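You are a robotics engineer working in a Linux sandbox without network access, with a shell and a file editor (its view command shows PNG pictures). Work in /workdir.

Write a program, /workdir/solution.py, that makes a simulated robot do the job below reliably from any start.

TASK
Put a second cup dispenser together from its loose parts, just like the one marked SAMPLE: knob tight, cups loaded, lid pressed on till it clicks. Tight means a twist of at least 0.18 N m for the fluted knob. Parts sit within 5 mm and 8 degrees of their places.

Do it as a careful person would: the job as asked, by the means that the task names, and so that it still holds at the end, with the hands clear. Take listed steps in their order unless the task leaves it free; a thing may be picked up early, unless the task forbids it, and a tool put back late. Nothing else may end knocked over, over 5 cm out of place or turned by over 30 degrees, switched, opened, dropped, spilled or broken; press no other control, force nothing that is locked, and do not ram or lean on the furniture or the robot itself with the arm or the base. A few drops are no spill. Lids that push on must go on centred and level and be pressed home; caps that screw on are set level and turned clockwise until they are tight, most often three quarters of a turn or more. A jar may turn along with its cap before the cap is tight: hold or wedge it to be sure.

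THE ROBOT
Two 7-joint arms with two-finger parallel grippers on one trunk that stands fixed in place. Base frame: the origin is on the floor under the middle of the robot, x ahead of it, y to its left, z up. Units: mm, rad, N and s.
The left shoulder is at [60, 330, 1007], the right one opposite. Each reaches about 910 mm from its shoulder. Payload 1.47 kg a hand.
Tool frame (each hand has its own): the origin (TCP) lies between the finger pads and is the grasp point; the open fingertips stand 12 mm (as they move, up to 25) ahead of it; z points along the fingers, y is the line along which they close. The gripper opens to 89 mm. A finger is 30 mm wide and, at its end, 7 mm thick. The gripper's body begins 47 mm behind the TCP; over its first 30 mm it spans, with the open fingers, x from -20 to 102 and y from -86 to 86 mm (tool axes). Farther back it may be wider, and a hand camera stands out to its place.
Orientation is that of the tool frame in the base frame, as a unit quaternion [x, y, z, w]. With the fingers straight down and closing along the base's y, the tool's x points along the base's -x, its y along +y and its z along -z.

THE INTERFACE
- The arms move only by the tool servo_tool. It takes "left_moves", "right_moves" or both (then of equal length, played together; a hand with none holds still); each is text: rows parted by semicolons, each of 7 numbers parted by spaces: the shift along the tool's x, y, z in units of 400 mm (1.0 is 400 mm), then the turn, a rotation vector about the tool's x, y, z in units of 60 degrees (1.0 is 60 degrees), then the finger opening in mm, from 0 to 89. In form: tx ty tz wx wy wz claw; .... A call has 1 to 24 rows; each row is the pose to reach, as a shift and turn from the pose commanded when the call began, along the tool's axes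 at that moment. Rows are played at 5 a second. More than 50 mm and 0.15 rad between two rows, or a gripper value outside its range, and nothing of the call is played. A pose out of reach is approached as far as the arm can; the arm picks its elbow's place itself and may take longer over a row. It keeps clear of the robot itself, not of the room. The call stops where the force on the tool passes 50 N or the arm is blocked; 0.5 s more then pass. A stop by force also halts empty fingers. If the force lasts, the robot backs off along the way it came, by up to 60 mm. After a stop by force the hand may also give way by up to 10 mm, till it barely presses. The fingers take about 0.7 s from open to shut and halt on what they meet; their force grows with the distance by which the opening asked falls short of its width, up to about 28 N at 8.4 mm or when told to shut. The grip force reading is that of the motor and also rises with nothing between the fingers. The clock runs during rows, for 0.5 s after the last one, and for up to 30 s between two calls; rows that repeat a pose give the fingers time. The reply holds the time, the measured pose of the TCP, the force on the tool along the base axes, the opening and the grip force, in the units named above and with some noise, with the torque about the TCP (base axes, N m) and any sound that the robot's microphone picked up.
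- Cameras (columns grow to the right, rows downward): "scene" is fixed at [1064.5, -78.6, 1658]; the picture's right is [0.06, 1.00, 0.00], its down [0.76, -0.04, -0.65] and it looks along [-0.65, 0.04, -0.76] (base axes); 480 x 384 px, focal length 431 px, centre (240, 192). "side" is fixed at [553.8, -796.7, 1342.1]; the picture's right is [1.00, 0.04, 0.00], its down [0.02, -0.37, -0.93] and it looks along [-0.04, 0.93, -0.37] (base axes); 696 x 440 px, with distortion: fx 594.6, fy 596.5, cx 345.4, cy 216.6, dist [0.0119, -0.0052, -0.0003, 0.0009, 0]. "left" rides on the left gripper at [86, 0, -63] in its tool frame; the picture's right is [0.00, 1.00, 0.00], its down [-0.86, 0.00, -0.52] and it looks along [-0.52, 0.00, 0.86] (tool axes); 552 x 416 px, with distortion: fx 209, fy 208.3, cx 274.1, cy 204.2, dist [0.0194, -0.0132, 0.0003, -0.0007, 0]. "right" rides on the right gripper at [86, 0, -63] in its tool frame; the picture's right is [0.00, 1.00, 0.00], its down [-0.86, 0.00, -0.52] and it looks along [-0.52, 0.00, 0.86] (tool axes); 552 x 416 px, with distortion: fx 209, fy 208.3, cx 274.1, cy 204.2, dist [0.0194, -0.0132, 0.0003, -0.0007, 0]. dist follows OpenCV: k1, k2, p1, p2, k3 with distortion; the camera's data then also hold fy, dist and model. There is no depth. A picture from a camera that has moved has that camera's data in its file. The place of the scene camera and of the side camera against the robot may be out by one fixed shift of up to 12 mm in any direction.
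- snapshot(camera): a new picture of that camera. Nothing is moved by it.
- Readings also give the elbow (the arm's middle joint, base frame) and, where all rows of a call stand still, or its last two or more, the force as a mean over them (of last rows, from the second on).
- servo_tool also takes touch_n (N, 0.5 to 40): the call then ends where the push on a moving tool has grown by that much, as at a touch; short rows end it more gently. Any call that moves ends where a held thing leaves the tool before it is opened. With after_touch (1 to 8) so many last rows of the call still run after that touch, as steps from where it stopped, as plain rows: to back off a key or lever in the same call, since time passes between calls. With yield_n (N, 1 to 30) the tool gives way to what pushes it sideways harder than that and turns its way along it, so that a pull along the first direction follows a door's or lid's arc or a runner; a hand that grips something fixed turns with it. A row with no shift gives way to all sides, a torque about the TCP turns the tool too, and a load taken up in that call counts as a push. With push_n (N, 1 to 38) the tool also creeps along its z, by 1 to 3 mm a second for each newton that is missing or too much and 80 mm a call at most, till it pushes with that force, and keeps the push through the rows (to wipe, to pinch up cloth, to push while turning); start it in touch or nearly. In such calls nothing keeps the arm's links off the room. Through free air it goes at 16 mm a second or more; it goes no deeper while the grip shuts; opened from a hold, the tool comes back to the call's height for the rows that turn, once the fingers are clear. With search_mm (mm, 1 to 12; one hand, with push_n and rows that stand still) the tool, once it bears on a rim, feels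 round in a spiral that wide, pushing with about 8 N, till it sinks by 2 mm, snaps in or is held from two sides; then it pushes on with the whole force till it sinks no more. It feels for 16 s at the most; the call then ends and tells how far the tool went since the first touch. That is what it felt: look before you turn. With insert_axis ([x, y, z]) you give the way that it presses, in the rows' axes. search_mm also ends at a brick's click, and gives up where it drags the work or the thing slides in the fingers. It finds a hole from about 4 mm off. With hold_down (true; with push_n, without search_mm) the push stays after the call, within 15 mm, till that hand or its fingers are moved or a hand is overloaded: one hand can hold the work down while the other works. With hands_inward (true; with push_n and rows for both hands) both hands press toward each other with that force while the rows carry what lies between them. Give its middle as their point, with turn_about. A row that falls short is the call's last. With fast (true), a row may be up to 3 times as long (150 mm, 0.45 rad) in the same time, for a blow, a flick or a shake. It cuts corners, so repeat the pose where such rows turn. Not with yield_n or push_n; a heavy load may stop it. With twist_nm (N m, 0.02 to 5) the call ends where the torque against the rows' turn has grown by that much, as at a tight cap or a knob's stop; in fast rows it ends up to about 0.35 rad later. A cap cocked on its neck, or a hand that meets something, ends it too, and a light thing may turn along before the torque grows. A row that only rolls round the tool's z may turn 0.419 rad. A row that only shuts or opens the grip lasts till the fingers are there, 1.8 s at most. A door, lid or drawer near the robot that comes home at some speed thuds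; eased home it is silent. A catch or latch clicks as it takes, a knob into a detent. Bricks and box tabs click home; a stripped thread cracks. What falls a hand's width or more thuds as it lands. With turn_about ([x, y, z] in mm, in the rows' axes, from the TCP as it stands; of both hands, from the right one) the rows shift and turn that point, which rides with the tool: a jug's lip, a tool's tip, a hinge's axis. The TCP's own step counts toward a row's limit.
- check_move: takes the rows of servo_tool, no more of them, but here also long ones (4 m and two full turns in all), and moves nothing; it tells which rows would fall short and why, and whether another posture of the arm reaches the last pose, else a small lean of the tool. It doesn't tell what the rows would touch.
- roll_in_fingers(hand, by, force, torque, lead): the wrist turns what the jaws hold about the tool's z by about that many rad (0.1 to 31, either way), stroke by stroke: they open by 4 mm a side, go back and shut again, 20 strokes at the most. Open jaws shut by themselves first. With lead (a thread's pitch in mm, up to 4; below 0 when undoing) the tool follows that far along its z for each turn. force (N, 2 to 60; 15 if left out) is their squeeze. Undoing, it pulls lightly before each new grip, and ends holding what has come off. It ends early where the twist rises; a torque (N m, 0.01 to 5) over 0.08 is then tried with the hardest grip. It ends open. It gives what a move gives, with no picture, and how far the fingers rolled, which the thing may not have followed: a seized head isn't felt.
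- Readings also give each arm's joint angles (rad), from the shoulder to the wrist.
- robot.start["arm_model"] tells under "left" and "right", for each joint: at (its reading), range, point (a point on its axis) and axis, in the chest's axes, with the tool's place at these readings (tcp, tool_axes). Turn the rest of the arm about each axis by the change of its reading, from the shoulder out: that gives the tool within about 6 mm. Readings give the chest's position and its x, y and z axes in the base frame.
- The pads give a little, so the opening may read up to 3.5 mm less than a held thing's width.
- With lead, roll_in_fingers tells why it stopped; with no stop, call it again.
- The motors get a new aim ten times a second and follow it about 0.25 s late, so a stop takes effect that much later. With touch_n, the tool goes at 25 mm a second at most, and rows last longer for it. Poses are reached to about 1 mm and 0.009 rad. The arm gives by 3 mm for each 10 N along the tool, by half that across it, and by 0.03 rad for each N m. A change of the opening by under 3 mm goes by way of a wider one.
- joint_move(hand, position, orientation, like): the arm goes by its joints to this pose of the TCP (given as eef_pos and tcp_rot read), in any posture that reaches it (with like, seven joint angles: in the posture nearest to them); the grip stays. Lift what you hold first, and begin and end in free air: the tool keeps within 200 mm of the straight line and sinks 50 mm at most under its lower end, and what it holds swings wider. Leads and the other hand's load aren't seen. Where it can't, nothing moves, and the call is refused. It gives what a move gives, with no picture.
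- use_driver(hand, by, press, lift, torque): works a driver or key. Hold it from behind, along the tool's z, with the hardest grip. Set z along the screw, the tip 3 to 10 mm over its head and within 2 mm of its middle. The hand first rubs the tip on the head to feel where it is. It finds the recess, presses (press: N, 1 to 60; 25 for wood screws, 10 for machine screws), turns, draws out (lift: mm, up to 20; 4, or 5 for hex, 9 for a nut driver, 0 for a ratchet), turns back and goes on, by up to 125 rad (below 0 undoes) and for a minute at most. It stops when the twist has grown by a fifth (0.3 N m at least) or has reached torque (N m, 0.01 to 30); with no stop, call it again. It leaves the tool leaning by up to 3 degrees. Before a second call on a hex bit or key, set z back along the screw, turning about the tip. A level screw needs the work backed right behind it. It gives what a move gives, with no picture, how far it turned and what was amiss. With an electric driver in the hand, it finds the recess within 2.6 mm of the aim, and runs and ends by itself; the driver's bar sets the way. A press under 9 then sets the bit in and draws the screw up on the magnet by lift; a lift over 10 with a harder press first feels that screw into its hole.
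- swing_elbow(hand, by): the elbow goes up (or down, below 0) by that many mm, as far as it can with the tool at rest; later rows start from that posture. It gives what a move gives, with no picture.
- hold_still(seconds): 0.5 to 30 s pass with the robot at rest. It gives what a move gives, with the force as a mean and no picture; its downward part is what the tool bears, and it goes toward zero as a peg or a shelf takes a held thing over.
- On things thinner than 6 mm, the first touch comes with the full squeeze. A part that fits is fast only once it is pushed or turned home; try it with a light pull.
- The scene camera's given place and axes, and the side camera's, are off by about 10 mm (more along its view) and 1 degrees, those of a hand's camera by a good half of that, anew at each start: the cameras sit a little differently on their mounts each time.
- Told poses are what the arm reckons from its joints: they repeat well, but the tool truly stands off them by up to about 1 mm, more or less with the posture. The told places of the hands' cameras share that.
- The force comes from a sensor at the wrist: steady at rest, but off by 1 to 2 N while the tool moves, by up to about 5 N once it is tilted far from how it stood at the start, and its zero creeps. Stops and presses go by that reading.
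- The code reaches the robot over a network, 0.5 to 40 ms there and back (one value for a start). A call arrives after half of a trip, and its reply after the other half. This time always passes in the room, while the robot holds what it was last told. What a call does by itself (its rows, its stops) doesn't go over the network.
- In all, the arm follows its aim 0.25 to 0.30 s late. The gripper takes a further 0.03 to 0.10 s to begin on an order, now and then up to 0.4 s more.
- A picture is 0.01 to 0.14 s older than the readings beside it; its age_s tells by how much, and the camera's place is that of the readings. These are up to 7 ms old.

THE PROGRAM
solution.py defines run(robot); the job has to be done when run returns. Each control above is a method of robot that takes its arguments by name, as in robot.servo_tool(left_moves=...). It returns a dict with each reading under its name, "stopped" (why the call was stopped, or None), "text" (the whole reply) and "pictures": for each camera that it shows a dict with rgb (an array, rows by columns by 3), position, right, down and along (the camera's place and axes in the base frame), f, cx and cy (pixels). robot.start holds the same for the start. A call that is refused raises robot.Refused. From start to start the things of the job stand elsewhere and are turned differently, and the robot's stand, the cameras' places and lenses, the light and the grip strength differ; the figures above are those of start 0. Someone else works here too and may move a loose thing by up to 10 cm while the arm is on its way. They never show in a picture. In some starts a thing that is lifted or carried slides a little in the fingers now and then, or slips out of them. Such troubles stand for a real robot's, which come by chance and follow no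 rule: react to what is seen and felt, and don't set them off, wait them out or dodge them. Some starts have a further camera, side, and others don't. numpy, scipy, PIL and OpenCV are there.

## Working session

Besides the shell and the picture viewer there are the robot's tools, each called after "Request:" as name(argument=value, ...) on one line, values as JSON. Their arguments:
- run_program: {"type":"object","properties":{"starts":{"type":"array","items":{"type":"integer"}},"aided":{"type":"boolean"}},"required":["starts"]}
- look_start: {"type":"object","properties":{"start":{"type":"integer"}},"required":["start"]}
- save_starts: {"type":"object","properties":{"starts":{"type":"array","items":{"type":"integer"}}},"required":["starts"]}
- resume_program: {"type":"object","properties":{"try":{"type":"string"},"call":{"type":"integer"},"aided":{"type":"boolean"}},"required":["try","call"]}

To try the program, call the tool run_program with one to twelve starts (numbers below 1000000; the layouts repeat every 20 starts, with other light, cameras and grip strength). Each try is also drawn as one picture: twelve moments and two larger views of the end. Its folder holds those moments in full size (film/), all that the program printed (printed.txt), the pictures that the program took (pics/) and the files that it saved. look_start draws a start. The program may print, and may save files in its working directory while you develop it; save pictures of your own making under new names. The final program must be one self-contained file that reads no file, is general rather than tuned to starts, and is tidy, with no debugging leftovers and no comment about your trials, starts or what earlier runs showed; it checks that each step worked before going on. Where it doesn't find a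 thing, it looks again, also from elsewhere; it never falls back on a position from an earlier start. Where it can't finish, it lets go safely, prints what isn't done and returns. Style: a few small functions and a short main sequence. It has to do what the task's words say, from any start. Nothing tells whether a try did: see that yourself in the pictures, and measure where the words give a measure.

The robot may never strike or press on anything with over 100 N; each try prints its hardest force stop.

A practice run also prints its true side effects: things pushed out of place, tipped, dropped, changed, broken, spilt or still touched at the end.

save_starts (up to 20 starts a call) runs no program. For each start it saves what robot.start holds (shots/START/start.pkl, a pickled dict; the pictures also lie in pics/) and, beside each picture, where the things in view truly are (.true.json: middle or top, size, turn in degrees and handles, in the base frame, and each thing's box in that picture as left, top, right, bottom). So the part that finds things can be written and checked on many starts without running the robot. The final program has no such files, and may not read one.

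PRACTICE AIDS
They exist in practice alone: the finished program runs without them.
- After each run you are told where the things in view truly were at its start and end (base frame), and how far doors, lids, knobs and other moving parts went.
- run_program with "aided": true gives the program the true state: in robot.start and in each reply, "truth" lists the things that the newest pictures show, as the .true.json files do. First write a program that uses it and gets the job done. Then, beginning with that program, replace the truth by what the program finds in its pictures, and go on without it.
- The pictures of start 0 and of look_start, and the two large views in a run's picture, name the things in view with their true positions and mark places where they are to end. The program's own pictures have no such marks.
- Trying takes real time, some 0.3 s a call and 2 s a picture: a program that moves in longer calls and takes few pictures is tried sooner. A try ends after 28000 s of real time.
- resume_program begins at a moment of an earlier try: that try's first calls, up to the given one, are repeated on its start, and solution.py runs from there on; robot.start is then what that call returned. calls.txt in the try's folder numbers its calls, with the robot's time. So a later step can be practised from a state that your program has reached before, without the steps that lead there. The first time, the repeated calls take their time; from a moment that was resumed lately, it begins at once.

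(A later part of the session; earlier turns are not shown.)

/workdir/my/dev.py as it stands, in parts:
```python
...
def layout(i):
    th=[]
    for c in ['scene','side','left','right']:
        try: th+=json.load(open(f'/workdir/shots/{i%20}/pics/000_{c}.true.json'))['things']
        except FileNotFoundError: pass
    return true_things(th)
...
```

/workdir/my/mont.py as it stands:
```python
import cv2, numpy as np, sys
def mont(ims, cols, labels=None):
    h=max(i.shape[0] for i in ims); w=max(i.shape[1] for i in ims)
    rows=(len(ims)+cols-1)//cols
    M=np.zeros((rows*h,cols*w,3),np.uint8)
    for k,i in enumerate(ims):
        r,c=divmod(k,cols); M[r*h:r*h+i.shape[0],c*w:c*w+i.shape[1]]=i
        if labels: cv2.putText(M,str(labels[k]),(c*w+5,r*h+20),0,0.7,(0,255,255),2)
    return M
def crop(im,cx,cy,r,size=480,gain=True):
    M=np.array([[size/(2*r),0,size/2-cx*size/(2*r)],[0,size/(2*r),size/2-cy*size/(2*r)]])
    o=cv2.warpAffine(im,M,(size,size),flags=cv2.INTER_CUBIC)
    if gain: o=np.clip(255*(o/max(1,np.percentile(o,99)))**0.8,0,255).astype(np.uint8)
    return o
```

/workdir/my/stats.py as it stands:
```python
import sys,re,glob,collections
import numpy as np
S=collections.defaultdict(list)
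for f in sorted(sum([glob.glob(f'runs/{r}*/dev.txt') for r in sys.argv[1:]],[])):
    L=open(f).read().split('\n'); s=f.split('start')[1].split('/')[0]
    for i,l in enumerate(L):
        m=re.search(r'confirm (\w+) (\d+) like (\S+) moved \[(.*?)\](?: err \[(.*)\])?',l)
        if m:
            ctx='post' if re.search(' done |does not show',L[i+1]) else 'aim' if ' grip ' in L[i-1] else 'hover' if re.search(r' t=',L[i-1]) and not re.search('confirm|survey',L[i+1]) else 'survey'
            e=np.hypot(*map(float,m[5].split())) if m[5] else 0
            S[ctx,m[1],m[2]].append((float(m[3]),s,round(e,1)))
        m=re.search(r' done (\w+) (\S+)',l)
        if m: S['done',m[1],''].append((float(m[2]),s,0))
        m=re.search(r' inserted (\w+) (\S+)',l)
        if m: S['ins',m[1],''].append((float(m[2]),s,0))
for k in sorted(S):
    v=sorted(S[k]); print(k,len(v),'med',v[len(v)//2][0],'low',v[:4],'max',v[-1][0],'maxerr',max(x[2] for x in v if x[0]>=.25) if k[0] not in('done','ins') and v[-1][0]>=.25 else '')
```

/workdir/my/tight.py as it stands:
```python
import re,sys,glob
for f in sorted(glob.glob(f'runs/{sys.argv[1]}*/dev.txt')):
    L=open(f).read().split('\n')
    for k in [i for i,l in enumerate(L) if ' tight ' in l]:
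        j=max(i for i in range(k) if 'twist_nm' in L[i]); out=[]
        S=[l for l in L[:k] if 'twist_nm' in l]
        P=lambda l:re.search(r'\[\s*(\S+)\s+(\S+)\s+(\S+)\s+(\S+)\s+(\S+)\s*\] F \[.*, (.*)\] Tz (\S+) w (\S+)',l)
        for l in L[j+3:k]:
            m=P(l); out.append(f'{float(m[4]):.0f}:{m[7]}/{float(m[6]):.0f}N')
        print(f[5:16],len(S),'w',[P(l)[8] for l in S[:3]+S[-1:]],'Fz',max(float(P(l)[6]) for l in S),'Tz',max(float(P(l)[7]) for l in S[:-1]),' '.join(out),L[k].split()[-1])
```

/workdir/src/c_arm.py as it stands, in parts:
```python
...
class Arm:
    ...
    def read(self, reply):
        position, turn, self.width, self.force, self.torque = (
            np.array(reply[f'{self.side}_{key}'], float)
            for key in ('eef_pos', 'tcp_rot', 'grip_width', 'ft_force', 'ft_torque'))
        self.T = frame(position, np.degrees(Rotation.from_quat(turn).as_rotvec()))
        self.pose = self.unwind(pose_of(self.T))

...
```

Request:
run_program(starts=[86,87,88,89,90,91,92,93,94,95,102,122], aided=true)

```text
start 86: the program ran to its end; ended at 690 s after 336 calls; force stops 0; side effects: none; picture: runs/020_start86/film.png
truly, at the start (base frame, mm): dispenser base middle [537.0, 28.0, 930.0], turned -45.0 degrees; drip dish middle [345.0, 148.0, 909.0], turned -34.0 degrees; square column middle [609.0, -43.0, 981.0], turned -21.0 degrees; ring bracket middle [644.0, -143.0, 912.0], turned 158.0 degrees; collar middle [452.0, 94.0, 917.0], turned -47.0 degrees; clear tube middle [716.0, 63.0, 937.0], turned 91.0 degrees; cup stack middle [473.0, -72.0, 968.0], turned -126.0 degrees; fluted knob middle [374.0, 70.0, 908.0], turned 12.0 degrees; dispenser lid middle [645.0, 124.0, 915.0], turned -37.0 degrees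; sample cup dispenser middle [538.0, 232.0, 1031.0], turned 10.0 degrees
truly, at the end (base frame, mm): dispenser base middle [537.0, 28.0, 930.0], turned -45.0 degrees; drip dish middle [520.0, 11.0, 925.0], turned -70.0 degrees; square column middle [571.0, 62.0, 997.0], turned -45.0 degrees; ring bracket middle [538.0, 29.0, 1055.0], turned -45.0 degrees; collar middle [520.0, 11.0, 1060.0], turned -49.0 degrees; clear tube middle [520.0, 11.0, 1102.0], turned 94.0 degrees; cup stack middle [521.0, 11.0, 1066.0], turned -111.0 degrees; fluted knob middle [571.0, 62.0, 1075.0], turned -8.0 degrees; dispenser lid middle [520.0, 11.0, 1147.0], turned -35.0 degrees; sample cup dispenser middle [538.0, 232.0, 1031.0], turned 10.0 degrees
truly, parts that move: blank ticket holder slides from 0 (shut) to 1533 (open) mm: 0 at the start, 0 to 0 on the way, 0 at the end; scanner power key slides from 0 (shut) to 2 (open) mm: -0 at the start, -0 to -0 on the way, -0 at the end; scan key slides from 0 (shut) to 2 (open) mm: -0 at the start, -0 to -0 on the way, -0 at the end
Setback: the dish slipped out of the fingers
Setback: the bracket slipped out of the fingers
Setback: the collar slipped out of the fingers
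The dispenser is assembled.
 50  523 CLEAR lid [610. -43.]
252 1211       r t=525.1 n=12 [ 457.4   61.3 1216.5   19.4   20.4] F [0.5, -1.4, 1.9] Tz 0.07 w 0.0  stopped in row 9 (right hand): the held thing left the tool; the commanded pose is now the thud 
real s 1495 cpu 166 calls 336

start 87: the program ran to its end; ended at 511 s after 268 calls; force stops 0; side effects: none; picture: runs/020_start87/film.png
truly, at the start (base frame, mm): dispenser base middle [550.0, -10.0, 930.0], turned -90.0 degrees; drip dish middle [443.0, 115.0, 909.0], turned 166.0 degrees; square column middle [546.0, -147.0, 981.0], turned -95.0 degrees; ring bracket middle [457.0, -203.0, 912.0], turned -15.0 degrees; collar middle [466.0, 216.0, 917.0], turned -132.0 degrees; clear tube middle [569.0, -310.0, 937.0], turned -89.0 degrees; cup stack middle [608.0, -176.0, 968.0], turned -89.0 degrees; fluted knob middle [556.0, 159.0, 908.0], turned 59.0 degrees; dispenser lid middle [702.0, -62.0, 915.0], turned 35.0 degrees; sample cup dispenser middle [694.0, 134.0, 1031.0], turned -35.0 degrees
truly, at the end (base frame, mm): dispenser base middle [550.0, -10.0, 930.0], turned -90.0 degrees; drip dish middle [526.0, -10.0, 925.0], turned 148.0 degrees; square column middle [598.0, -10.0, 997.0], turned -90.0 degrees; ring bracket middle [551.0, -10.0, 1055.0], turned -90.0 degrees; collar middle [526.0, -10.0, 1060.0], turned -133.0 degrees; clear tube middle [526.0, -9.0, 1102.0], turned -59.0 degrees; cup stack middle [526.0, -9.0, 1066.0], turned -68.0 degrees; fluted knob middle [598.0, -10.0, 1075.0], turned 81.0 degrees; dispenser lid middle [525.0, -9.0, 1147.0], turned 7.0 degrees
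truly, parts that move: scanner power key slides from 0 (shut) to 2 (open) mm: -0 at the start, -0 to -0 on the way, -0 at the end; scan key slides from 0 (shut) to 2 (open) mm: -0 at the start, -0 to -0 on the way, -0 at the end; blank ticket holder slides from 0 (shut) to 1533 (open) mm: 0 at the start, 0 to 0 on the way, 0 at the end; single cup ticket holder slides from 0 (shut) to 1045 (open) mm: 0 at the start, 0 to 0 on the way, 0 at the end
The dispenser is assembled.
 
real s 1291 cpu 122 calls 268

start 88: the program ran to its end; ended at 584 s after 298 calls; force stops 0; side effects: none; picture: runs/020_start88/film.png
truly, at the start (base frame, mm): dispenser base middle [537.0, -42.0, 930.0], turned -45.0 degrees; drip dish middle [383.0, -26.0, 909.0], turned -104.0 degrees; square column middle [637.0, -139.0, 981.0], turned -62.0 degrees; ring bracket middle [694.0, -242.0, 912.0], turned -21.0 degrees; collar middle [427.0, 79.0, 917.0], turned -45.0 degrees; clear tube middle [696.0, 37.0, 937.0], turned -173.0 degrees; cup stack middle [554.0, -222.0, 968.0], turned -109.0 degrees; fluted knob middle [325.0, 24.0, 908.0], turned 12.0 degrees; dispenser lid middle [681.0, -89.0, 915.0], turned 135.0 degrees; sample cup dispenser middle [538.0, 162.0, 1031.0], turned 10.0 degrees; gift bag cord middle [679.0, 450.0, 1276.0]
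truly, at the end (base frame, mm): dispenser base middle [537.0, -42.0, 930.0], turned -45.0 degrees; drip dish middle [521.0, -59.0, 925.0], turned -74.0 degrees; square column middle [571.0, -8.0, 997.0], turned -45.0 degrees; ring bracket middle [538.0, -41.0, 1055.0], turned -45.0 degrees; collar middle [519.0, -59.0, 1060.0], turned -16.0 degrees; clear tube middle [519.0, -59.0, 1102.0], turned 144.0 degrees; cup stack middle [519.0, -59.0, 1066.0], turned -104.0 degrees; fluted knob middle [571.0, -9.0, 1075.0], turned 33.0 degrees; dispenser lid middle [519.0, -59.0, 1147.0], turned 91.0 degrees; gift bag cord middle [679.0, 450.0, 1276.0]
truly, parts that move: scanner power key slides from 0 (shut) to 2 (open) mm: -0 at the start, -0 to -0 on the way, -0 at the end; scan key slides from 0 (shut) to 2 (open) mm: -0 at the start, -0 to -0 on the way, -0 at the end; blank ticket holder slides from 0 (shut) to 1533 (open) mm: 0 at the start, 0 to 0 on the way, 0 at the end
Setback: the collar is not where it was
Setback: the cups slipped out of the fingers
The dispenser is assembled.
 
real s 1353 cpu 144 calls 298

start 89: the program ran to its end; ended at 532 s after 282 calls; force stops 0; side effects: none; picture: runs/020_start89/film.png
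truly, at the start (base frame, mm): dispenser base middle [573.0, 64.0, 930.0], turned -45.0 degrees; drip dish middle [632.0, -120.0, 909.0], turned -44.0 degrees; square column middle [653.0, -19.0, 981.0], turned -39.0 degrees; ring bracket middle [724.0, -149.0, 912.0], turned -44.0 degrees; collar middle [405.0, 122.0, 917.0], turned -68.0 degrees; clear tube middle [744.0, 40.0, 937.0], turned -177.0 degrees; cup stack middle [450.0, 25.0, 968.0], turned -138.0 degrees; fluted knob middle [536.0, -64.0, 908.0], turned 58.0 degrees; dispenser lid middle [701.0, 181.0, 915.0], turned -58.0 degrees; sample cup dispenser middle [573.0, 268.0, 1031.0], turned 10.0 degrees
truly, at the end (base frame, mm): dispenser base middle [573.0, 64.0, 930.0], turned -45.0 degrees; drip dish middle [556.0, 47.0, 925.0], turned 1.0 degrees; square column middle [606.0, 98.0, 997.0], turned -45.0 degrees; ring bracket middle [573.0, 65.0, 1055.0], turned -45.0 degrees; collar middle [555.0, 47.0, 1060.0], turned -38.0 degrees; clear tube middle [555.0, 47.0, 1102.0], turned -175.0 degrees; cup stack middle [554.0, 46.0, 1066.0], turned -140.0 degrees; fluted knob middle [606.0, 97.0, 1075.0], turned 50.0 degrees; dispenser lid middle [554.0, 47.0, 1147.0], turned -120.0 degrees; sample cup dispenser middle [573.0, 268.0, 1031.0], turned 10.0 degrees
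truly, parts that move: scanner power key slides from 0 (shut) to 2 (open) mm: -0 at the start, -0 to -0 on the way, -0 at the end; scan key slides from 0 (shut) to 2 (open) mm: -0 at the start, -0 to -0 on the way, -0 at the end; blank ticket holder slides from 0 (shut) to 1533 (open) mm: 0 at the start, 0 to 0 on the way, 0 at the end
The dispenser is assembled.
 28  440 CLEAR lid [ 632. -120.] 
real s 1286 cpu 133 calls 282

start 90: the program ran to its end; ended at 525 s after 280 calls; force stops 0; side effects: none; picture: runs/020_start90/film.png
truly, at the start (base frame, mm): dispenser base middle [502.0, -7.0, 930.0], turned -45.0 degrees; drip dish middle [327.0, 22.0, 909.0], turned 102.0 degrees; square column middle [642.0, -41.0, 981.0], turned -37.0 degrees; ring bracket middle [552.0, -184.0, 912.0], turned -34.0 degrees; collar middle [415.0, 70.0, 917.0], turned -32.0 degrees; clear tube middle [679.0, 38.0, 937.0], turned -93.0 degrees; cup stack middle [400.0, -119.0, 968.0], turned -88.0 degrees; fluted knob middle [345.0, 140.0, 908.0], turned 53.0 degrees; dispenser lid middle [587.0, 85.0, 915.0], turned -45.0 degrees; sample cup dispenser middle [502.0, 197.0, 1031.0], turned 10.0 degrees
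truly, at the end (base frame, mm): dispenser base middle [502.0, -7.0, 930.0], turned -45.0 degrees; drip dish middle [486.0, -23.0, 925.0], turned 73.0 degrees; square column middle [536.0, 27.0, 997.0], turned -45.0 degrees; ring bracket middle [503.0, -6.0, 1055.0], turned -45.0 degrees; collar middle [484.0, -24.0, 1060.0], turned -16.0 degrees; clear tube middle [484.0, -24.0, 1102.0], turned -87.0 degrees; cup stack middle [484.0, -24.0, 1066.0], turned -87.0 degrees; fluted knob middle [535.0, 27.0, 1075.0], turned 89.0 degrees; dispenser lid middle [484.0, -25.0, 1147.0], turned -46.0 degrees; sample cup dispenser middle [502.0, 197.0, 1031.0], turned 10.0 degrees; flat gift bag middle [649.0, 490.0, 1108.0], turned -45.0 degrees
truly, parts that move: scanner power key slides from 0 (shut) to 2 (open) mm: -0 at the start, -0 to -0 on the way, -0 at the end; blank ticket holder slides from 0 (shut) to 1533 (open) mm: 0 at the start, 0 to 0 on the way, 0 at the end; scan key slides from 0 (shut) to 2 (open) mm: -0 at the start, -0 to -0 on the way, -0 at the end
The dispenser is assembled.
 27  425 CLEAR lid [327.  23.] 
real s 1304 cpu 137 calls 280

start 91: the program ran to its end; ended at 497 s after 265 calls; force stops 0; side effects: none; picture: runs/020_start91/film.png
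truly, at the start (base frame, mm): dispenser base middle [438.0, -38.0, 930.0], turned 3.0 degrees; drip dish middle [411.0, 137.0, 909.0], turned 89.0 degrees; square column middle [445.0, -155.0, 981.0], turned -122.0 degrees; ring bracket middle [453.0, -286.0, 912.0], turned 115.0 degrees; collar middle [501.0, 131.0, 917.0], turned -95.0 degrees; clear tube middle [570.0, -174.0, 937.0], turned -4.0 degrees; cup stack middle [651.0, -180.0, 968.0], turned -156.0 degrees; fluted knob middle [400.0, 69.0, 908.0], turned -85.0 degrees; dispenser lid middle [575.0, -63.0, 915.0], turned -70.0 degrees; sample cup dispenser middle [644.0, 84.0, 1031.0], turned -35.0 degrees; scanner power key middle [635.0, -280.0, 924.0], slid to -0.0 (shut 0.0, open 2.0); scan key middle [667.0, -280.0, 924.0], slid to -0.0 (shut 0.0, open 2.0); pocket scanner middle [666.0, -280.0, 912.0], turned -90.0 degrees
truly, at the end (base frame, mm): dispenser base middle [438.0, -38.0, 930.0], turned 3.0 degrees; drip dish middle [440.0, -62.0, 925.0], turned 93.0 degrees; square column middle [436.0, 10.0, 997.0], turned -87.0 degrees; ring bracket middle [438.0, -37.0, 1055.0], turned 3.0 degrees; collar middle [440.0, -62.0, 1060.0], turned -139.0 degrees; clear tube middle [440.0, -63.0, 1102.0], turned 16.0 degrees; cup stack middle [440.0, -62.0, 1066.0], turned -133.0 degrees; fluted knob middle [436.0, 9.0, 1075.0], turned 17.0 degrees; dispenser lid middle [440.0, -63.0, 1147.0], turned -143.0 degrees
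truly, parts that move: scanner power key slides from 0 (shut) to 2 (open) mm: -0 at the start, -0 to -0 on the way, -0 at the end; scan key slides from 0 (shut) to 2 (open) mm: -0 at the start, -0 to -0 on the way, -0 at the end; blank ticket holder slides from 0 (shut) to 1533 (open) mm: 0 at the start, 0 to 0 on the way, 0 at the end
The dispenser is assembled.
 
real s 1242 cpu 125 calls 265

start 92: the program ran to its end; ended at 608 s after 313 calls; force stops 0; side effects: none; picture: runs/020_start92/film.png
truly, at the start (base frame, mm): dispenser base middle [521.0, 5.0, 930.0], turned -42.0 degrees; drip dish middle [343.0, 86.0, 909.0], turned 75.0 degrees; square column middle [538.0, -116.0, 981.0], turned -31.0 degrees; ring bracket middle [719.0, -177.0, 912.0], turned 163.0 degrees; collar middle [432.0, 128.0, 917.0], turned -49.0 degrees; clear tube middle [728.0, 82.0, 937.0], turned 136.0 degrees; cup stack middle [676.0, -25.0, 968.0], turned -4.0 degrees; fluted knob middle [582.0, -88.0, 908.0], turned -179.0 degrees; dispenser lid middle [651.0, 124.0, 915.0], turned 147.0 degrees; sample cup dispenser middle [537.0, 233.0, 1031.0], turned 10.0 degrees
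truly, at the end (base frame, mm): dispenser base middle [520.0, 6.0, 930.0], turned -43.0 degrees; drip dish middle [505.0, -12.0, 925.0], turned 78.0 degrees; square column middle [553.0, 41.0, 997.0], turned -43.0 degrees; ring bracket middle [521.0, 7.0, 1055.0], turned -43.0 degrees; collar middle [504.0, -12.0, 1060.0], turned -76.0 degrees; clear tube middle [504.0, -12.0, 1102.0], turned 111.0 degrees; cup stack middle [503.0, -11.0, 1066.0], turned 5.0 degrees; fluted knob middle [553.0, 41.0, 1075.0], turned -171.0 degrees; dispenser lid middle [503.0, -12.0, 1147.0], turned 178.0 degrees; sample cup dispenser middle [537.0, 233.0, 1031.0], turned 10.0 degrees
truly, parts that move: scanner power key slides from 0 (shut) to 2 (open) mm: -0 at the start, -0 to -0 on the way, -0 at the end; scan key slides from 0 (shut) to 2 (open) mm: -0 at the start, -0 to -0 on the way, -0 at the end; blank ticket holder slides from 0 (shut) to 1533 (open) mm: 0 at the start, 0 to 0 on the way, 0 at the end; single cup ticket holder slides from 0 (shut) to 1045 (open) mm: 0 at the start, 0 to 0 on the way, 0 at the end
The dispenser is assembled.
 10  374 CLEAR bracket [ 703. -159.]
 41  530 CLEAR lid [343.  86.]
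 91  725 CLEAR cups [ 703. -159.] 
real s 1451 cpu 164 calls 313

start 93: the program ran to its end; ended at 680 s after 343 calls; force stops 0; side effects: none; picture: runs/020_start93/film.png
truly, at the start (base frame, mm): dispenser base middle [501.0, -83.0, 930.0], turned -139.0 degrees; drip dish middle [313.0, 43.0, 909.0], turned -61.0 degrees; square column middle [602.0, -144.0, 981.0], turned -56.0 degrees; ring bracket middle [640.0, -245.0, 912.0], turned 58.0 degrees; collar middle [401.0, 82.0, 917.0], turned -55.0 degrees; clear tube middle [700.0, -25.0, 937.0], turned 109.0 degrees; cup stack middle [720.0, -183.0, 968.0], turned 77.0 degrees; fluted knob middle [616.0, 3.0, 908.0], turned 160.0 degrees; dispenser lid middle [664.0, 80.0, 915.0], turned -114.0 degrees; sample cup dispenser middle [538.0, 162.0, 1031.0], turned 10.0 degrees
truly, at the end (base frame, mm): dispenser base middle [501.0, -83.0, 930.0], turned -139.0 degrees; drip dish middle [485.0, -65.0, 925.0], turned -140.0 degrees; square column middle [532.0, -119.0, 997.0], turned -49.0 degrees; ring bracket middle [501.0, -84.0, 1055.0], turned -139.0 degrees; collar middle [485.0, -64.0, 1060.0], turned -61.0 degrees; clear tube middle [484.0, -65.0, 1102.0], turned 92.0 degrees; cup stack middle [485.0, -65.0, 1066.0], turned 89.0 degrees; fluted knob middle [532.0, -119.0, 1075.0], turned -167.0 degrees; dispenser lid middle [484.0, -64.0, 1147.0], turned -118.0 degrees; gift bag cord middle [679.0, 450.0, 1276.0]
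truly, parts that move: scanner power key slides from 0 (shut) to 2 (open) mm: -0 at the start, -0 to -0 on the way, -0 at the end; scan key slides from 0 (shut) to 2 (open) mm: -0 at the start, -0 to -0 on the way, -0 at the end; blank ticket holder slides from 0 (shut) to 1533 (open) mm: 0 at the start, 0 to 0 on the way, 0 at the end
Setback: the dish slipped out of the fingers
Setback: the column slipped out of the fingers
Setback: the bracket slipped out of the fingers
The dispenser is assembled.
 48  478 CLEAR lid [313.  46.] 
real s 1473 cpu 179 calls 343

start 94: the program ran to its end; ended at 533 s after 275 calls; force stops 0; side effects: none; picture: runs/020_start94/film.png
truly, at the start (base frame, mm): dispenser base middle [400.0, 40.0, 930.0], turned -90.0 degrees; drip dish middle [304.0, 204.0, 909.0], turned -63.0 degrees; square column middle [453.0, -87.0, 981.0], turned -109.0 degrees; ring bracket middle [314.0, -139.0, 912.0], turned 170.0 degrees; collar middle [404.0, 152.0, 917.0], turned -81.0 degrees; clear tube middle [430.0, -215.0, 937.0], turned 64.0 degrees; cup stack middle [528.0, -106.0, 968.0], turned 64.0 degrees; fluted knob middle [274.0, 89.0, 908.0], turned 44.0 degrees; dispenser lid middle [572.0, 23.0, 915.0], turned -107.0 degrees; sample cup dispenser middle [544.0, 184.0, 1031.0], turned -35.0 degrees; scanner power key middle [535.0, -180.0, 924.0], slid to -0.0 (shut 0.0, open 2.0); scan key middle [567.0, -180.0, 924.0], slid to -0.0 (shut 0.0, open 2.0); pocket scanner middle [566.0, -180.0, 912.0], turned -90.0 degrees
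truly, at the end (base frame, mm): dispenser base middle [400.0, 40.0, 930.0], turned -90.0 degrees; drip dish middle [376.0, 41.0, 925.0], turned -63.0 degrees; square column middle [448.0, 40.0, 997.0], turned -90.0 degrees; ring bracket middle [401.0, 40.0, 1055.0], turned -90.0 degrees; collar middle [376.0, 41.0, 1060.0], turned -68.0 degrees; clear tube middle [376.0, 40.0, 1102.0], turned 61.0 degrees; cup stack middle [376.0, 40.0, 1066.0], turned 81.0 degrees; fluted knob middle [447.0, 40.0, 1075.0], turned 122.0 degrees; dispenser lid middle [376.0, 40.0, 1147.0], turned -135.0 degrees
truly, parts that move: scanner power key slides from 0 (shut) to 2 (open) mm: -0 at the start, -0 to -0 on the way, -0 at the end; scan key slides from 0 (shut) to 2 (open) mm: -0 at the start, -0 to -0 on the way, -0 at the end; blank ticket holder slides from 0 (shut) to 1533 (open) mm: 0 at the start, 0 to 0 on the way, 0 at the end
Setback: the bracket is not where it was
The dispenser is assembled.
 
real s 1330 cpu 139 calls 275

start 95: the program ran to its end; ended at 591 s after 299 calls; force stops 0; side effects: none; picture: runs/020_start95/film.png
truly, at the start (base frame, mm): dispenser base middle [550.0, -10.0, 930.0], turned -90.0 degrees; drip dish middle [454.0, 197.0, 909.0], turned 115.0 degrees; square column middle [527.0, -105.0, 981.0], turned -92.0 degrees; ring bracket middle [523.0, -224.0, 912.0], turned 20.0 degrees; collar middle [546.0, 111.0, 917.0], turned -99.0 degrees; clear tube middle [636.0, -134.0, 937.0], turned -133.0 degrees; cup stack middle [418.0, -106.0, 968.0], turned 65.0 degrees; fluted knob middle [439.0, 73.0, 908.0], turned 68.0 degrees; dispenser lid middle [742.0, -107.0, 915.0], turned -140.0 degrees;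 sample cup dispenser middle [694.0, 134.0, 1031.0], turned -35.0 degrees; scanner power key middle [685.0, -230.0, 924.0], slid to -0.0 (shut 0.0, open 2.0)
truly, at the end (base frame, mm): dispenser base middle [550.0, -10.0, 930.0], turned -90.0 degrees; drip dish middle [527.0, -10.0, 925.0], turned 100.0 degrees; square column middle [598.0, -10.0, 997.0], turned -90.0 degrees; ring bracket middle [551.0, -10.0, 1055.0], turned -90.0 degrees; collar middle [525.0, -10.0, 1060.0], turned -101.0 degrees; clear tube middle [525.0, -10.0, 1102.0], turned -117.0 degrees; cup stack middle [524.0, -10.0, 1066.0], turned 67.0 degrees; fluted knob middle [597.0, -10.0, 1075.0], turned 134.0 degrees; dispenser lid middle [525.0, -10.0, 1147.0], turned -124.0 degrees
truly, parts that move: scanner power key slides from 0 (shut) to 2 (open) mm: -0 at the start, -0 to -0 on the way, -0 at the end; scan key slides from 0 (shut) to 2 (open) mm: -0 at the start, -0 to -0 on the way, -0 at the end; blank ticket holder slides from 0 (shut) to 1533 (open) mm: 0 at the start, 0 to 0 on the way, 0 at the end
Setback: the bracket is not where it was
The dispenser is assembled.
 42  435 stuck column 25.3
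 59  546 CLEAR bracket [ 439. -244.]
104  722 stuck knob 3.2
105  725 stuck knob 3.2 
real s 1393 cpu 151 calls 299

start 102: the program ran to its end; ended at 561 s after 293 calls; force stops 0; side effects: none; picture: runs/020_start102/film.png
truly, at the start (base frame, mm): dispenser base middle [473.0, -13.0, 930.0], turned 52.0 degrees; drip dish middle [303.0, 30.0, 909.0], turned 70.0 degrees; square column middle [535.0, -123.0, 981.0], turned -33.0 degrees; ring bracket middle [627.0, -174.0, 912.0], turned 72.0 degrees; collar middle [394.0, 107.0, 917.0], turned -129.0 degrees; clear tube middle [695.0, -75.0, 937.0], turned 129.0 degrees; cup stack middle [747.0, 1.0, 968.0], turned -30.0 degrees; fluted knob middle [467.0, -141.0, 908.0], turned -47.0 degrees; dispenser lid middle [678.0, 55.0, 915.0], turned -46.0 degrees; sample cup dispenser middle [538.0, 162.0, 1031.0], turned 10.0 degrees
truly, at the end (base frame, mm): dispenser base middle [473.0, -13.0, 930.0], turned 52.0 degrees; drip dish middle [493.0, -27.0, 925.0], turned 89.0 degrees; square column middle [435.0, 16.0, 997.0], turned -38.0 degrees; ring bracket middle [472.0, -12.0, 1055.0], turned 52.0 degrees; collar middle [492.0, -29.0, 1060.0], turned -153.0 degrees; clear tube middle [492.0, -29.0, 1102.0], turned 136.0 degrees; cup stack middle [492.0, -29.0, 1066.0], turned -17.0 degrees; fluted knob middle [436.0, 16.0, 1075.0], turned -5.0 degrees; dispenser lid middle [492.0, -29.0, 1147.0], turned -13.0 degrees; gift bag cord middle [679.0, 450.0, 1276.0]
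truly, parts that move: scanner power key slides from 0 (shut) to 2 (open) mm: -0 at the start, -0 to -0 on the way, -0 at the end; scan key slides from 0 (shut) to 2 (open) mm: -0 at the start, -0 to -0 on the way, -0 at the end; blank ticket holder slides from 0 (shut) to 1533 (open) mm: 0 at the start, 0 to 0 on the way, 0 at the end
The dispenser is assembled.
 27  450 CLEAR lid [303.  30.] 
real s 1336 cpu 140 calls 293

start 122: the program ran to its end; ended at 739 s after 361 calls; force stops 0; side effects: none; picture: runs/020_start122/film.png
truly, at the start (base frame, mm): dispenser base middle [473.0, -13.0, 930.0], turned 52.0 degrees; drip dish middle [303.0, 30.0, 909.0], turned 70.0 degrees; square column middle [535.0, -123.0, 981.0], turned -33.0 degrees; ring bracket middle [627.0, -174.0, 912.0], turned 72.0 degrees; collar middle [394.0, 107.0, 917.0], turned -129.0 degrees; clear tube middle [695.0, -75.0, 937.0], turned 129.0 degrees; cup stack middle [747.0, 1.0, 968.0], turned -30.0 degrees; fluted knob middle [467.0, -141.0, 908.0], turned -47.0 degrees; dispenser lid middle [678.0, 55.0, 915.0], turned -46.0 degrees; sample cup dispenser middle [538.0, 162.0, 1031.0], turned 10.0 degrees; gift bag cord middle [679.0, 450.0, 1276.0]
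truly, at the end (base frame, mm): dispenser base middle [473.0, -13.0, 930.0], turned 52.0 degrees; drip dish middle [492.0, -28.0, 925.0], turned 91.0 degrees; square column middle [435.0, 16.0, 997.0], turned -128.0 degrees; ring bracket middle [472.0, -13.0, 1055.0], turned 52.0 degrees; collar middle [492.0, -29.0, 1060.0], turned -154.0 degrees; clear tube middle [492.0, -29.0, 1102.0], turned 136.0 degrees; cup stack middle [493.0, -28.0, 1066.0], turned -36.0 degrees; fluted knob middle [436.0, 16.0, 1075.0], turned -30.0 degrees; dispenser lid middle [492.0, -29.0, 1147.0], turned -44.0 degrees; gift bag cord middle [679.0, 450.0, 1276.0]
truly, parts that move: scanner power key slides from 0 (shut) to 2 (open) mm: -0 at the start, -0 to -0 on the way, -0 at the end; scan key slides from 0 (shut) to 2 (open) mm: -0 at the start, -0 to -0 on the way, -0 at the end; blank ticket holder slides from 0 (shut) to 1533 (open) mm: 0 at the start, 0 to 0 on the way, 0 at the end
Setback: the lid slipped out of the fingers
Setback: the column slipped out of the fingers
Setback: the cups slipped out of the fingers
The dispenser is assembled.
 27  437 CLEAR lid [303.  30.]
 49  548 CLEAR lid [303.  30.]
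 85  710 TILTED square column [443.0, -97.0, 911.0] -111.0 90 est [441.9 -96.7] 158 True
 85  711 RIGHT column [ 534. -123.] 
real s 1582 cpu 201 calls 361
```

```bash
cd /workdir && export OMP_NUM_THREADS=1 OPENBLAS_NUM_THREADS=1; python my/stats.py 020 2>&1 | cut -c1-220 | head -60; python my/tight.py 020 | cut -c1-200 | head -30; python - <<'EOF'
exec(open('my/dev.py').read())
P={}
for i in range(20):
    for n,T in layout(i).items(): P.setdefault(n,[]).append(T[:3,3])
for n,p in P.items(): p=np.array(p); print(n,p.min(0).round(),p.max(0).round())
EOF
```

```text
('aim', 'base', '1') 12 med 0.4 low [(0.31, '94', np.float64(0.9)), (0.34, '87', np.float64(0.6)), (0.35, '90', np.float64(0.9)), (0.35, '93', np.float64(0.1))] max 0.46 maxerr 0.9
('aim', 'base', '2') 12 med 0.43 low [(0.38, '102', np.float64(0.3)), (0.39, '95', np.float64(1.9)), (0.41, '86', np.float64(0.4)), (0.42, '93', np.float64(0.5))] max 0.47 maxerr 1.9
('aim', 'base', '3') 12 med 0.44 low [(0.37, '102', np.float64(1.0)), (0.39, '122', np.float64(0.4)), (0.4, '91', np.float64(0.5)), (0.42, '93', np.float64(0.5))] max 0.46 maxerr 1.2
('aim', 'base', '4') 13 med 0.44 low [(0.35, '102', np.float64(0.6)), (0.36, '89', np.float64(0.3)), (0.36, '94', np.float64(0.9)), (0.41, '90', np.float64(0.6))] max 0.49 maxerr 1.6
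('aim', 'base', '5') 12 med 0.42 low [(0.37, '94', np.float64(1.7)), (0.38, '92', np.float64(0.4)), (0.38, '95', np.float64(0.4)), (0.39, '90', np.float64(0.7))] max 0.46 maxerr 1.7
('aim', 'base', '6') 12 med 0.34 low [(0.31, '95', np.float64(0.4)), (0.32, '93', np.float64(0.8)), (0.33, '90', np.float64(0.4)), (0.33, '92', np.float64(0.3))] max 0.36 maxerr 1.8
('aim', 'base', '7') 12 med 0.37 low [(0.3, '122', np.float64(1.1)), (0.31, '95', np.float64(0.6)), (0.35, '94', np.float64(0.5)), (0.36, '88', np.float64(2.0))] max 0.4 maxerr 2.0
('aim', 'base', '8') 12 med 0.4 low [(0.35, '102', np.float64(1.1)), (0.36, '95', np.float64(0.7)), (0.37, '94', np.float64(0.6)), (0.38, '122', np.float64(1.3))] max 0.44 maxerr 1.6
('done', 'bracket', '') 12 med 0.38 low [(0.28, '89', 0), (0.3, '87', 0), (0.33, '94', 0), (0.35, '90', 0)] max 0.57 maxerr 
('done', 'collar', '') 12 med 0.39 low [(0.34, '94', 0), (0.35, '93', 0), (0.38, '122', 0), (0.38, '86', 0)] max 0.47 maxerr 
('done', 'column', '') 12 med 0.49 low [(0.37, '102', 0), (0.4, '95', 0), (0.41, '89', 0), (0.43, '88', 0)] max 0.55 maxerr 
('done', 'cups', '') 12 med 0.3 low [(0.24, '89', 0), (0.26, '88', 0), (0.28, '87', 0), (0.29, '102', 0)] max 0.4 maxerr 
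('done', 'dish', '') 11 med 0.49 low [(0.3, '88', 0), (0.37, '92', 0), (0.44, '94', 0), (0.46, '89', 0)] max 0.59 maxerr 
('done', 'knob', '') 12 med 0.34 low [(0.12, '94', 0), (0.25, '122', 0), (0.26, '102', 0), (0.3, '86', 0)] max 0.41 maxerr 
('done', 'lid', '') 12 med 0.39 low [(0.28, '88', 0), (0.3, '122', 0), (0.32, '91', 0), (0.34, '95', 0)] max 0.49 maxerr 
('done', 'tube', '') 12 med 0.4 low [(0.33, '90', 0), (0.36, '102', 0), (0.36, '94', 0), (0.39, '122', 0)] max 0.47 maxerr 
('hover', 'bracket', '1') 31 med 0.52 low [(0.35, '95', np.float64(0.8)), (0.4, '95', np.float64(0.8)), (0.41, '122', np.float64(0.4)), (0.43, '91', np.float64(0.7))] max 0.6 maxerr 1.1
('hover', 'collar', '1') 24 med 0.37 low [(0.31, '90', np.float64(0.7)), (0.32, '87', np.float64(1.5)), (0.33, '92', np.float64(0.7)), (0.34, '94', np.float64(0.9))] max 0.41 maxerr 1.5
('hover', 'column', '1') 30 med 0.5 low [(0.38, '91', np.float64(1.8)), (0.4, '94', np.float64(0.9)), (0.41, '102', np.float64(1.2)), (0.42, '87', np.float64(0.8))] max 0.68 maxerr 160.5
('hover', 'cups', '1') 30 med 0.42 low [(0.32, '88', np.float64(1.4)), (0.34, '88', np.float64(1.4)), (0.36, '87', np.float64(0.9)), (0.37, '89', np.float64(0.5))] max 0.6 maxerr 1.4
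('hover', 'dish', '1') 24 med 0.46 low [(0.35, '90', np.float64(0.6)), (0.39, '93', np.float64(0.9)), (0.39, '95', np.float64(0.6)), (0.41, '102', np.float64(0.8))] max 0.58 maxerr 1.4
('hover', 'knob', '1') 24 med 0.49 low [(0.43, '87', np.float64(1.0)), (0.45, '86', np.float64(0.6)), (0.45, '89', np.float64(1.2)), (0.45, '94', np.float64(1.0))] max 0.53 maxerr 1.5
('hover', 'lid', '1') 40 med 0.53 low [(0.44, '122', np.float64(0.3)), (0.45, '86', np.float64(0.6)), (0.46, '90', np.float64(0.3)), (0.46, '92', np.float64(0.1))] max 0.67 maxerr 1.2
('hover', 'tube', '1') 24 med 0.54 low [(0.45, '102', np.float64(0.5)), (0.46, '92', np.float64(0.4)), (0.48, '92', np.float64(0.5)), (0.48, '95', np.float64(0.5))] max 0.59 maxerr 1.2
('ins', 'bracket', '') 12 med 0.7 low [(-1.4, '102', 0), (0.5, '89', 0), (0.5, '94', 0), (0.6, '87', 0)] max 1.9 maxerr 
('ins', 'collar', '') 12 med -0.4 low [(-1.1, '94', 0), (-1.0, '86', 0), (-0.6, '92', 0), (-0.5, '91', 0)] max 0.6 maxerr 
('ins', 'column', '') 12 med 0.7 low [(-0.3, '94', 0), (0.2, '122', 0), (0.2, '88', 0), (0.4, '89', 0)] max 1.1 maxerr 
('ins', 'cups', '') 12 med -12.4 low [(-12.9, '95', 0), (-12.8, '86', 0), (-12.8, '93', 0), (-12.6, '91', 0)] max -11.3 maxerr 
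('ins', 'dish', '') 11 med 0.4 low [(-0.3, '88', 0), (-0.2, '94', 0), (-0.1, '102', 0), (-0.1, '89', 0)] max 0.7 maxerr 
('ins', 'knob', '') 13 med -0.3 low [(-1.8, '95', 0), (-0.5, '86', 0), (-0.4, '102', 0), (-0.3, '89', 0)] max 3.2 maxerr 
('ins', 'lid', '') 12 med -1.4 low [(-2.1, '93', 0), (-2.0, '102', 0), (-1.8, '88', 0), (-1.8, '90', 0)] max -0.3 maxerr 
('ins', 'tube', '') 12 med 0.7 low [(-0.1, '94', 0), (0.1, '102', 0), (0.5, '86', 0), (0.5, '91', 0)] max 2.1 maxerr 
('post', 'base', '2') 11 med 0.36 low [(0.3, '88', np.float64(0.2)), (0.31, '92', np.float64(0.4)), (0.33, '90', np.float64(1.9)), (0.34, '94', np.float64(1.1))] max 0.47 maxerr 1.9
('post', 'base', '3') 12 med 0.41 low [(0.37, '95', np.float64(1.1)), (0.38, '89', np.float64(0.7)), (0.39, '94', np.float64(1.8)), (0.4, '86', np.float64(0.7))] max 0.43 maxerr 1.8
('post', 'base', '4') 12 med 0.39 low [(0.32, '89', np.float64(0.3)), (0.35, '87', np.float64(1.2)), (0.36, '94', np.float64(0.5)), (0.38, '88', np.float64(0.8))] max 0.5 maxerr 1.2
('post', 'base', '5') 12 med 0.4 low [(0.36, '94', np.float64(1.4)), (0.37, '89', np.float64(0.5)), (0.37, '92', np.float64(1.2)), (0.39, '102', np.float64(0.9))] max 0.45 maxerr 1.8
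('post', 'base', '6') 12 med 0.36 low [(0.28, '94', np.float64(1.2)), (0.31, '86', np.float64(1.1)), (0.34, '93', np.float64(1.1)), (0.35, '92', np.float64(0.5))] max 0.42 maxerr 1.3
('post', 'base', '7') 12 med 0.36 low [(0.33, '122', np.float64(0.8)), (0.33, '90', np.float64(0.6)), (0.33, '93', np.float64(1.4)), (0.33, '94', np.float64(0.8))] max 0.39 maxerr 1.4
('post', 'base', '8') 12 med 0.3 low [(0.27, '91', np.float64(0.3)), (0.28, '102', np.float64(1.2)), (0.28, '89', np.float64(2.7)), (0.28, '95', np.float64(2.6))] max 0.36 maxerr 2.7
('post', 'base', '9') 12 med 0.35 low [(0.28, '95', np.float64(1.1)), (0.31, '91', np.float64(0.7)), (0.32, '88', np.float64(0.8)), (0.33, '122', np.float64(1.0))] max 0.37 maxerr 2.0
('survey', 'base', '1') 2 med 0.39 low [(0.37, '86', np.float64(1.3)), (0.39, '93', np.float64(0.6))] max 0.39 maxerr 1.3
('survey', 'base', '2') 3 med 0.44 low [(0.42, '122', np.float64(0.4)), (0.44, '93', np.float64(0.6)), (0.45, '122', np.float64(0.7))] max 0.45 maxerr 0.7
('survey', 'base', '3') 4 med 0.44 low [(0.39, '94', np.float64(1.5)), (0.42, '95', np.float64(1.7)), (0.44, '93', np.float64(0.3)), (0.46, '86', np.float64(0.6))] max 0.46 maxerr 1.7
('survey', 'base', '5') 2 med 0.45 low [(0.41, '88', np.float64(0.7)), (0.45, '86', np.float64(1.2))] max 0.45 maxerr 1.2
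('survey', 'base', '6') 1 med 0.29 low [(0.29, '94', np.float64(1.2))] max 0.29 maxerr 1.2
('survey', 'base', '7') 2 med 0.37 low [(0.34, '88', np.float64(1.1)), (0.37, '122', np.float64(0.9))] max 0.37 maxerr 1.1
('survey', 'base', '8') 6 med 0.3 low [(0.28, '89', np.float64(2.5)), (0.28, '95', np.float64(2.7)), (0.29, '102', np.float64(0.7)), (0.3, '91', np.float64(0.9))] max 0.3 maxerr 2.7
('survey', 'base', '9') 1 med 0.28 low [(0.28, '95', np.float64(1.1))] max 0.28 maxerr 1.1
('survey', 'bracket', '1') 15 med 0.17 low [(-0.01, '95', np.float64(41.3)), (0.0, '95', np.float64(68.5)), (0.01, '94', np.float64(46.5)), (0.02, '94', np.float64(44.3))] max 0.56 maxerr 2.0
('survey', 'collar', '1') 27 med 0.27 low [(-0.02, '88', np.float64(52.1)), (0.04, '88', np.float64(55.2)), (0.06, '88', np.float64(27.1)), (0.06, '88', np.float64(32.1))] max 0.3 maxerr 2.3
('survey', 'column', '1') 3 med 0.5 low [(0.46, '122', np.float64(2.4)), (0.5, '93', np.float64(1.4)), (0.54, '86', np.float64(0.7))] max 0.54 maxerr 2.4
('survey', 'cups', '1') 12 med 0.34 low [(0.29, '94', np.float64(2.5)), (0.29, '94', np.float64(2.6)), (0.32, '86', np.float64(0.9)), (0.32, '86', np.float64(1.2))] max 0.48 maxerr 2.6
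('survey', 'dish', '1') 4 med 0.25 low [(0.23, '93', np.float64(8.9)), (0.24, '92', np.float64(0.1)), (0.25, '92', np.float64(0.1)), (0.29, '93', np.float64(0.3))] max 0.29 maxerr 0.3
('survey', 'knob', '1') 10 med 0.63 low [(-0.0, '122', np.float64(22.1)), (0.57, '93', np.float64(0.8)), (0.59, '95', np.float64(1.0)), (0.6, '93', np.float64(0.8))] max 0.71 maxerr 1.1
('survey', 'lid', '1') 12 med 0.49 low [(0.38, '94', np.float64(1.3)), (0.44, '93', np.float64(0.2)), (0.46, '122', np.float64(1.4)), (0.46, '93', np.float64(0.7))] max 0.52 maxerr 1.8
('survey', 'tube', '1') 11 med 0.56 low [(0.33, '94', np.float64(0.2)), (0.5, '88', np.float64(0.7)), (0.5, '95', np.float64(1.8)), (0.51, '93', np.float64(2.1))] max 0.58 maxerr 2.2
020_start10 28 w ['27.6', '27.2', '28.4', '26.4'] Fz 7.0 Tz 0.05 82:-0.01/0N 82:-0.01/9N 80:0.1/9N 77:0.13/9N 74:0.15/9N 71:0.19/9N 68:0.23/9N 65:0.25/9N 62:0.3/9N 62:0.23/2N 0.3
020_start12 26 w ['27.2', '27.5', '28.5', '26.4'] Fz 5.6 Tz 0.04 8:-0.01/-0N 8:-0.02/10N 5:0.1/10N 2:0.14/10N -1:0.16/10N -3:0.19/10N -6:0.24/10N -9:0.26/10N -10:0.16/3N 0.27
020_start86 27 w ['26.6', '28.5', '27.8', '25.9'] Fz 5.9 Tz 0.03 -14:-0.01/-0N -14:-0.01/10N -17:0.08/10N -20:0.12/10N -23:0.14/10N -26:0.16/10N -28:0.18/10N -32:0.26/10N -32:0.17/4N 0.27
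020_start87 26 w ['27.3', '27.5', '28.4', '26.4'] Fz 5.2 Tz 0.06 82:0.03/2N 82:0.03/10N 79:0.08/10N 76:0.12/10N 73:0.15/10N 70:0.15/10N 67:0.2/10N 64:0.23/10N 62:0.25/10N 59:0.32/10N 58:0.24/3N 0.28
020_start88 25 w ['28.3', '26.5', '27.9', '26.5'] Fz 4.2 Tz 0.04 77:0.01/-0N 77:0.02/8N 74:0.09/7N 71:0.13/8N 68:0.15/8N 65:0.17/7N 62:0.18/7N 59:0.21/7N 56:0.25/8N 53:0.3/6N 53:0.18/2N 0.29
020_start89 25 w ['26.8', '26.8', '26.4', '26.4'] Fz 5.1 Tz 0.1 39:0.0/0N 39:-0.05/11N 36:0.14/10N 33:0.16/9N 30:0.2/9N 27:0.26/9N 25:0.29/9N 24:0.24/3N 0.28
020_start90 25 w ['28.0', '28.0', '26.4', '26.4'] Fz 5.5 Tz 0.04 -4:0.0/1N -4:0.0/8N -7:0.09/9N -10:0.13/9N -13:0.15/9N -16:0.17/9N -19:0.2/8N -22:0.23/8N -25:0.29/8N -25:0.21/3N 0.3
020_start91 25 w ['26.5', '26.5', '26.5', '26.5'] Fz 6.8 Tz 0.09 14:0.02/0N 14:0.0/9N 11:0.11/10N 8:0.11/10N 5:0.15/10N 2:0.15/10N -1:0.2/10N -4:0.24/10N -7:0.27/10N -7:0.2/3N 0.27
020_start92 26 w ['28.4', '27.3', '27.5', '26.5'] Fz 6.0 Tz 0.03 4:-0.01/0N 4:-0.01/11N 1:0.15/11N -2:0.15/11N -5:0.14/11N -7:0.2/11N -10:0.22/11N -14:0.23/11N -16:0.29/11N -16:0.21/4N 0.29
020_start93 25 w ['28.4', '28.1', '26.4', '26.4'] Fz 5.0 Tz 0.02 55:-0.03/0N 55:-0.06/9N 52:0.07/9N 49:0.1/9N 47:0.11/9N 44:0.17/9N 41:0.18/9N 38:0.21/9N 35:0.25/10N 35:0.18/4N 0.26
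020_start94 25 w ['26.2', '26.2', '26.2', '26.2'] Fz 5.2 Tz 0.1 22:0.04/0N 22:0.01/10N 20:0.15/10N 17:0.2/10N 14:0.21/10N 11:0.25/10N 8:0.31/10N 8:0.26/2N 0.31
020_start95 25 w ['26.0', '26.4', '26.4', '26.4'] Fz 5.5 Tz 0.1 80:0.03/-0N 80:0.02/9N 76:0.16/9N 74:0.2/8N 71:0.23/8N 68:0.26/8N 65:0.32/8N 65:0.23/2N 0.29
base [376. -72. 900.] [556.  47. 900.]
dish [ 303. -125.  900.] [632. 227. 900.]
column [ 445. -188.  900.] [653. 107. 900.]
bracket [ 318. -275.  900.] [726. -94. 900.]
collar [358.   3. 900.] [620. 216. 900.]
tube [ 430. -310.  900.] [745.  82. 900.]
cups [ 400. -222.  900.] [747.  41. 900.]
knob [ 274. -218.  900.] [656. 238. 900.]
lid [ 285. -107.  900.] [742. 181. 900.]
sample [506.  65. 900.] [681. 245. 900.]
```

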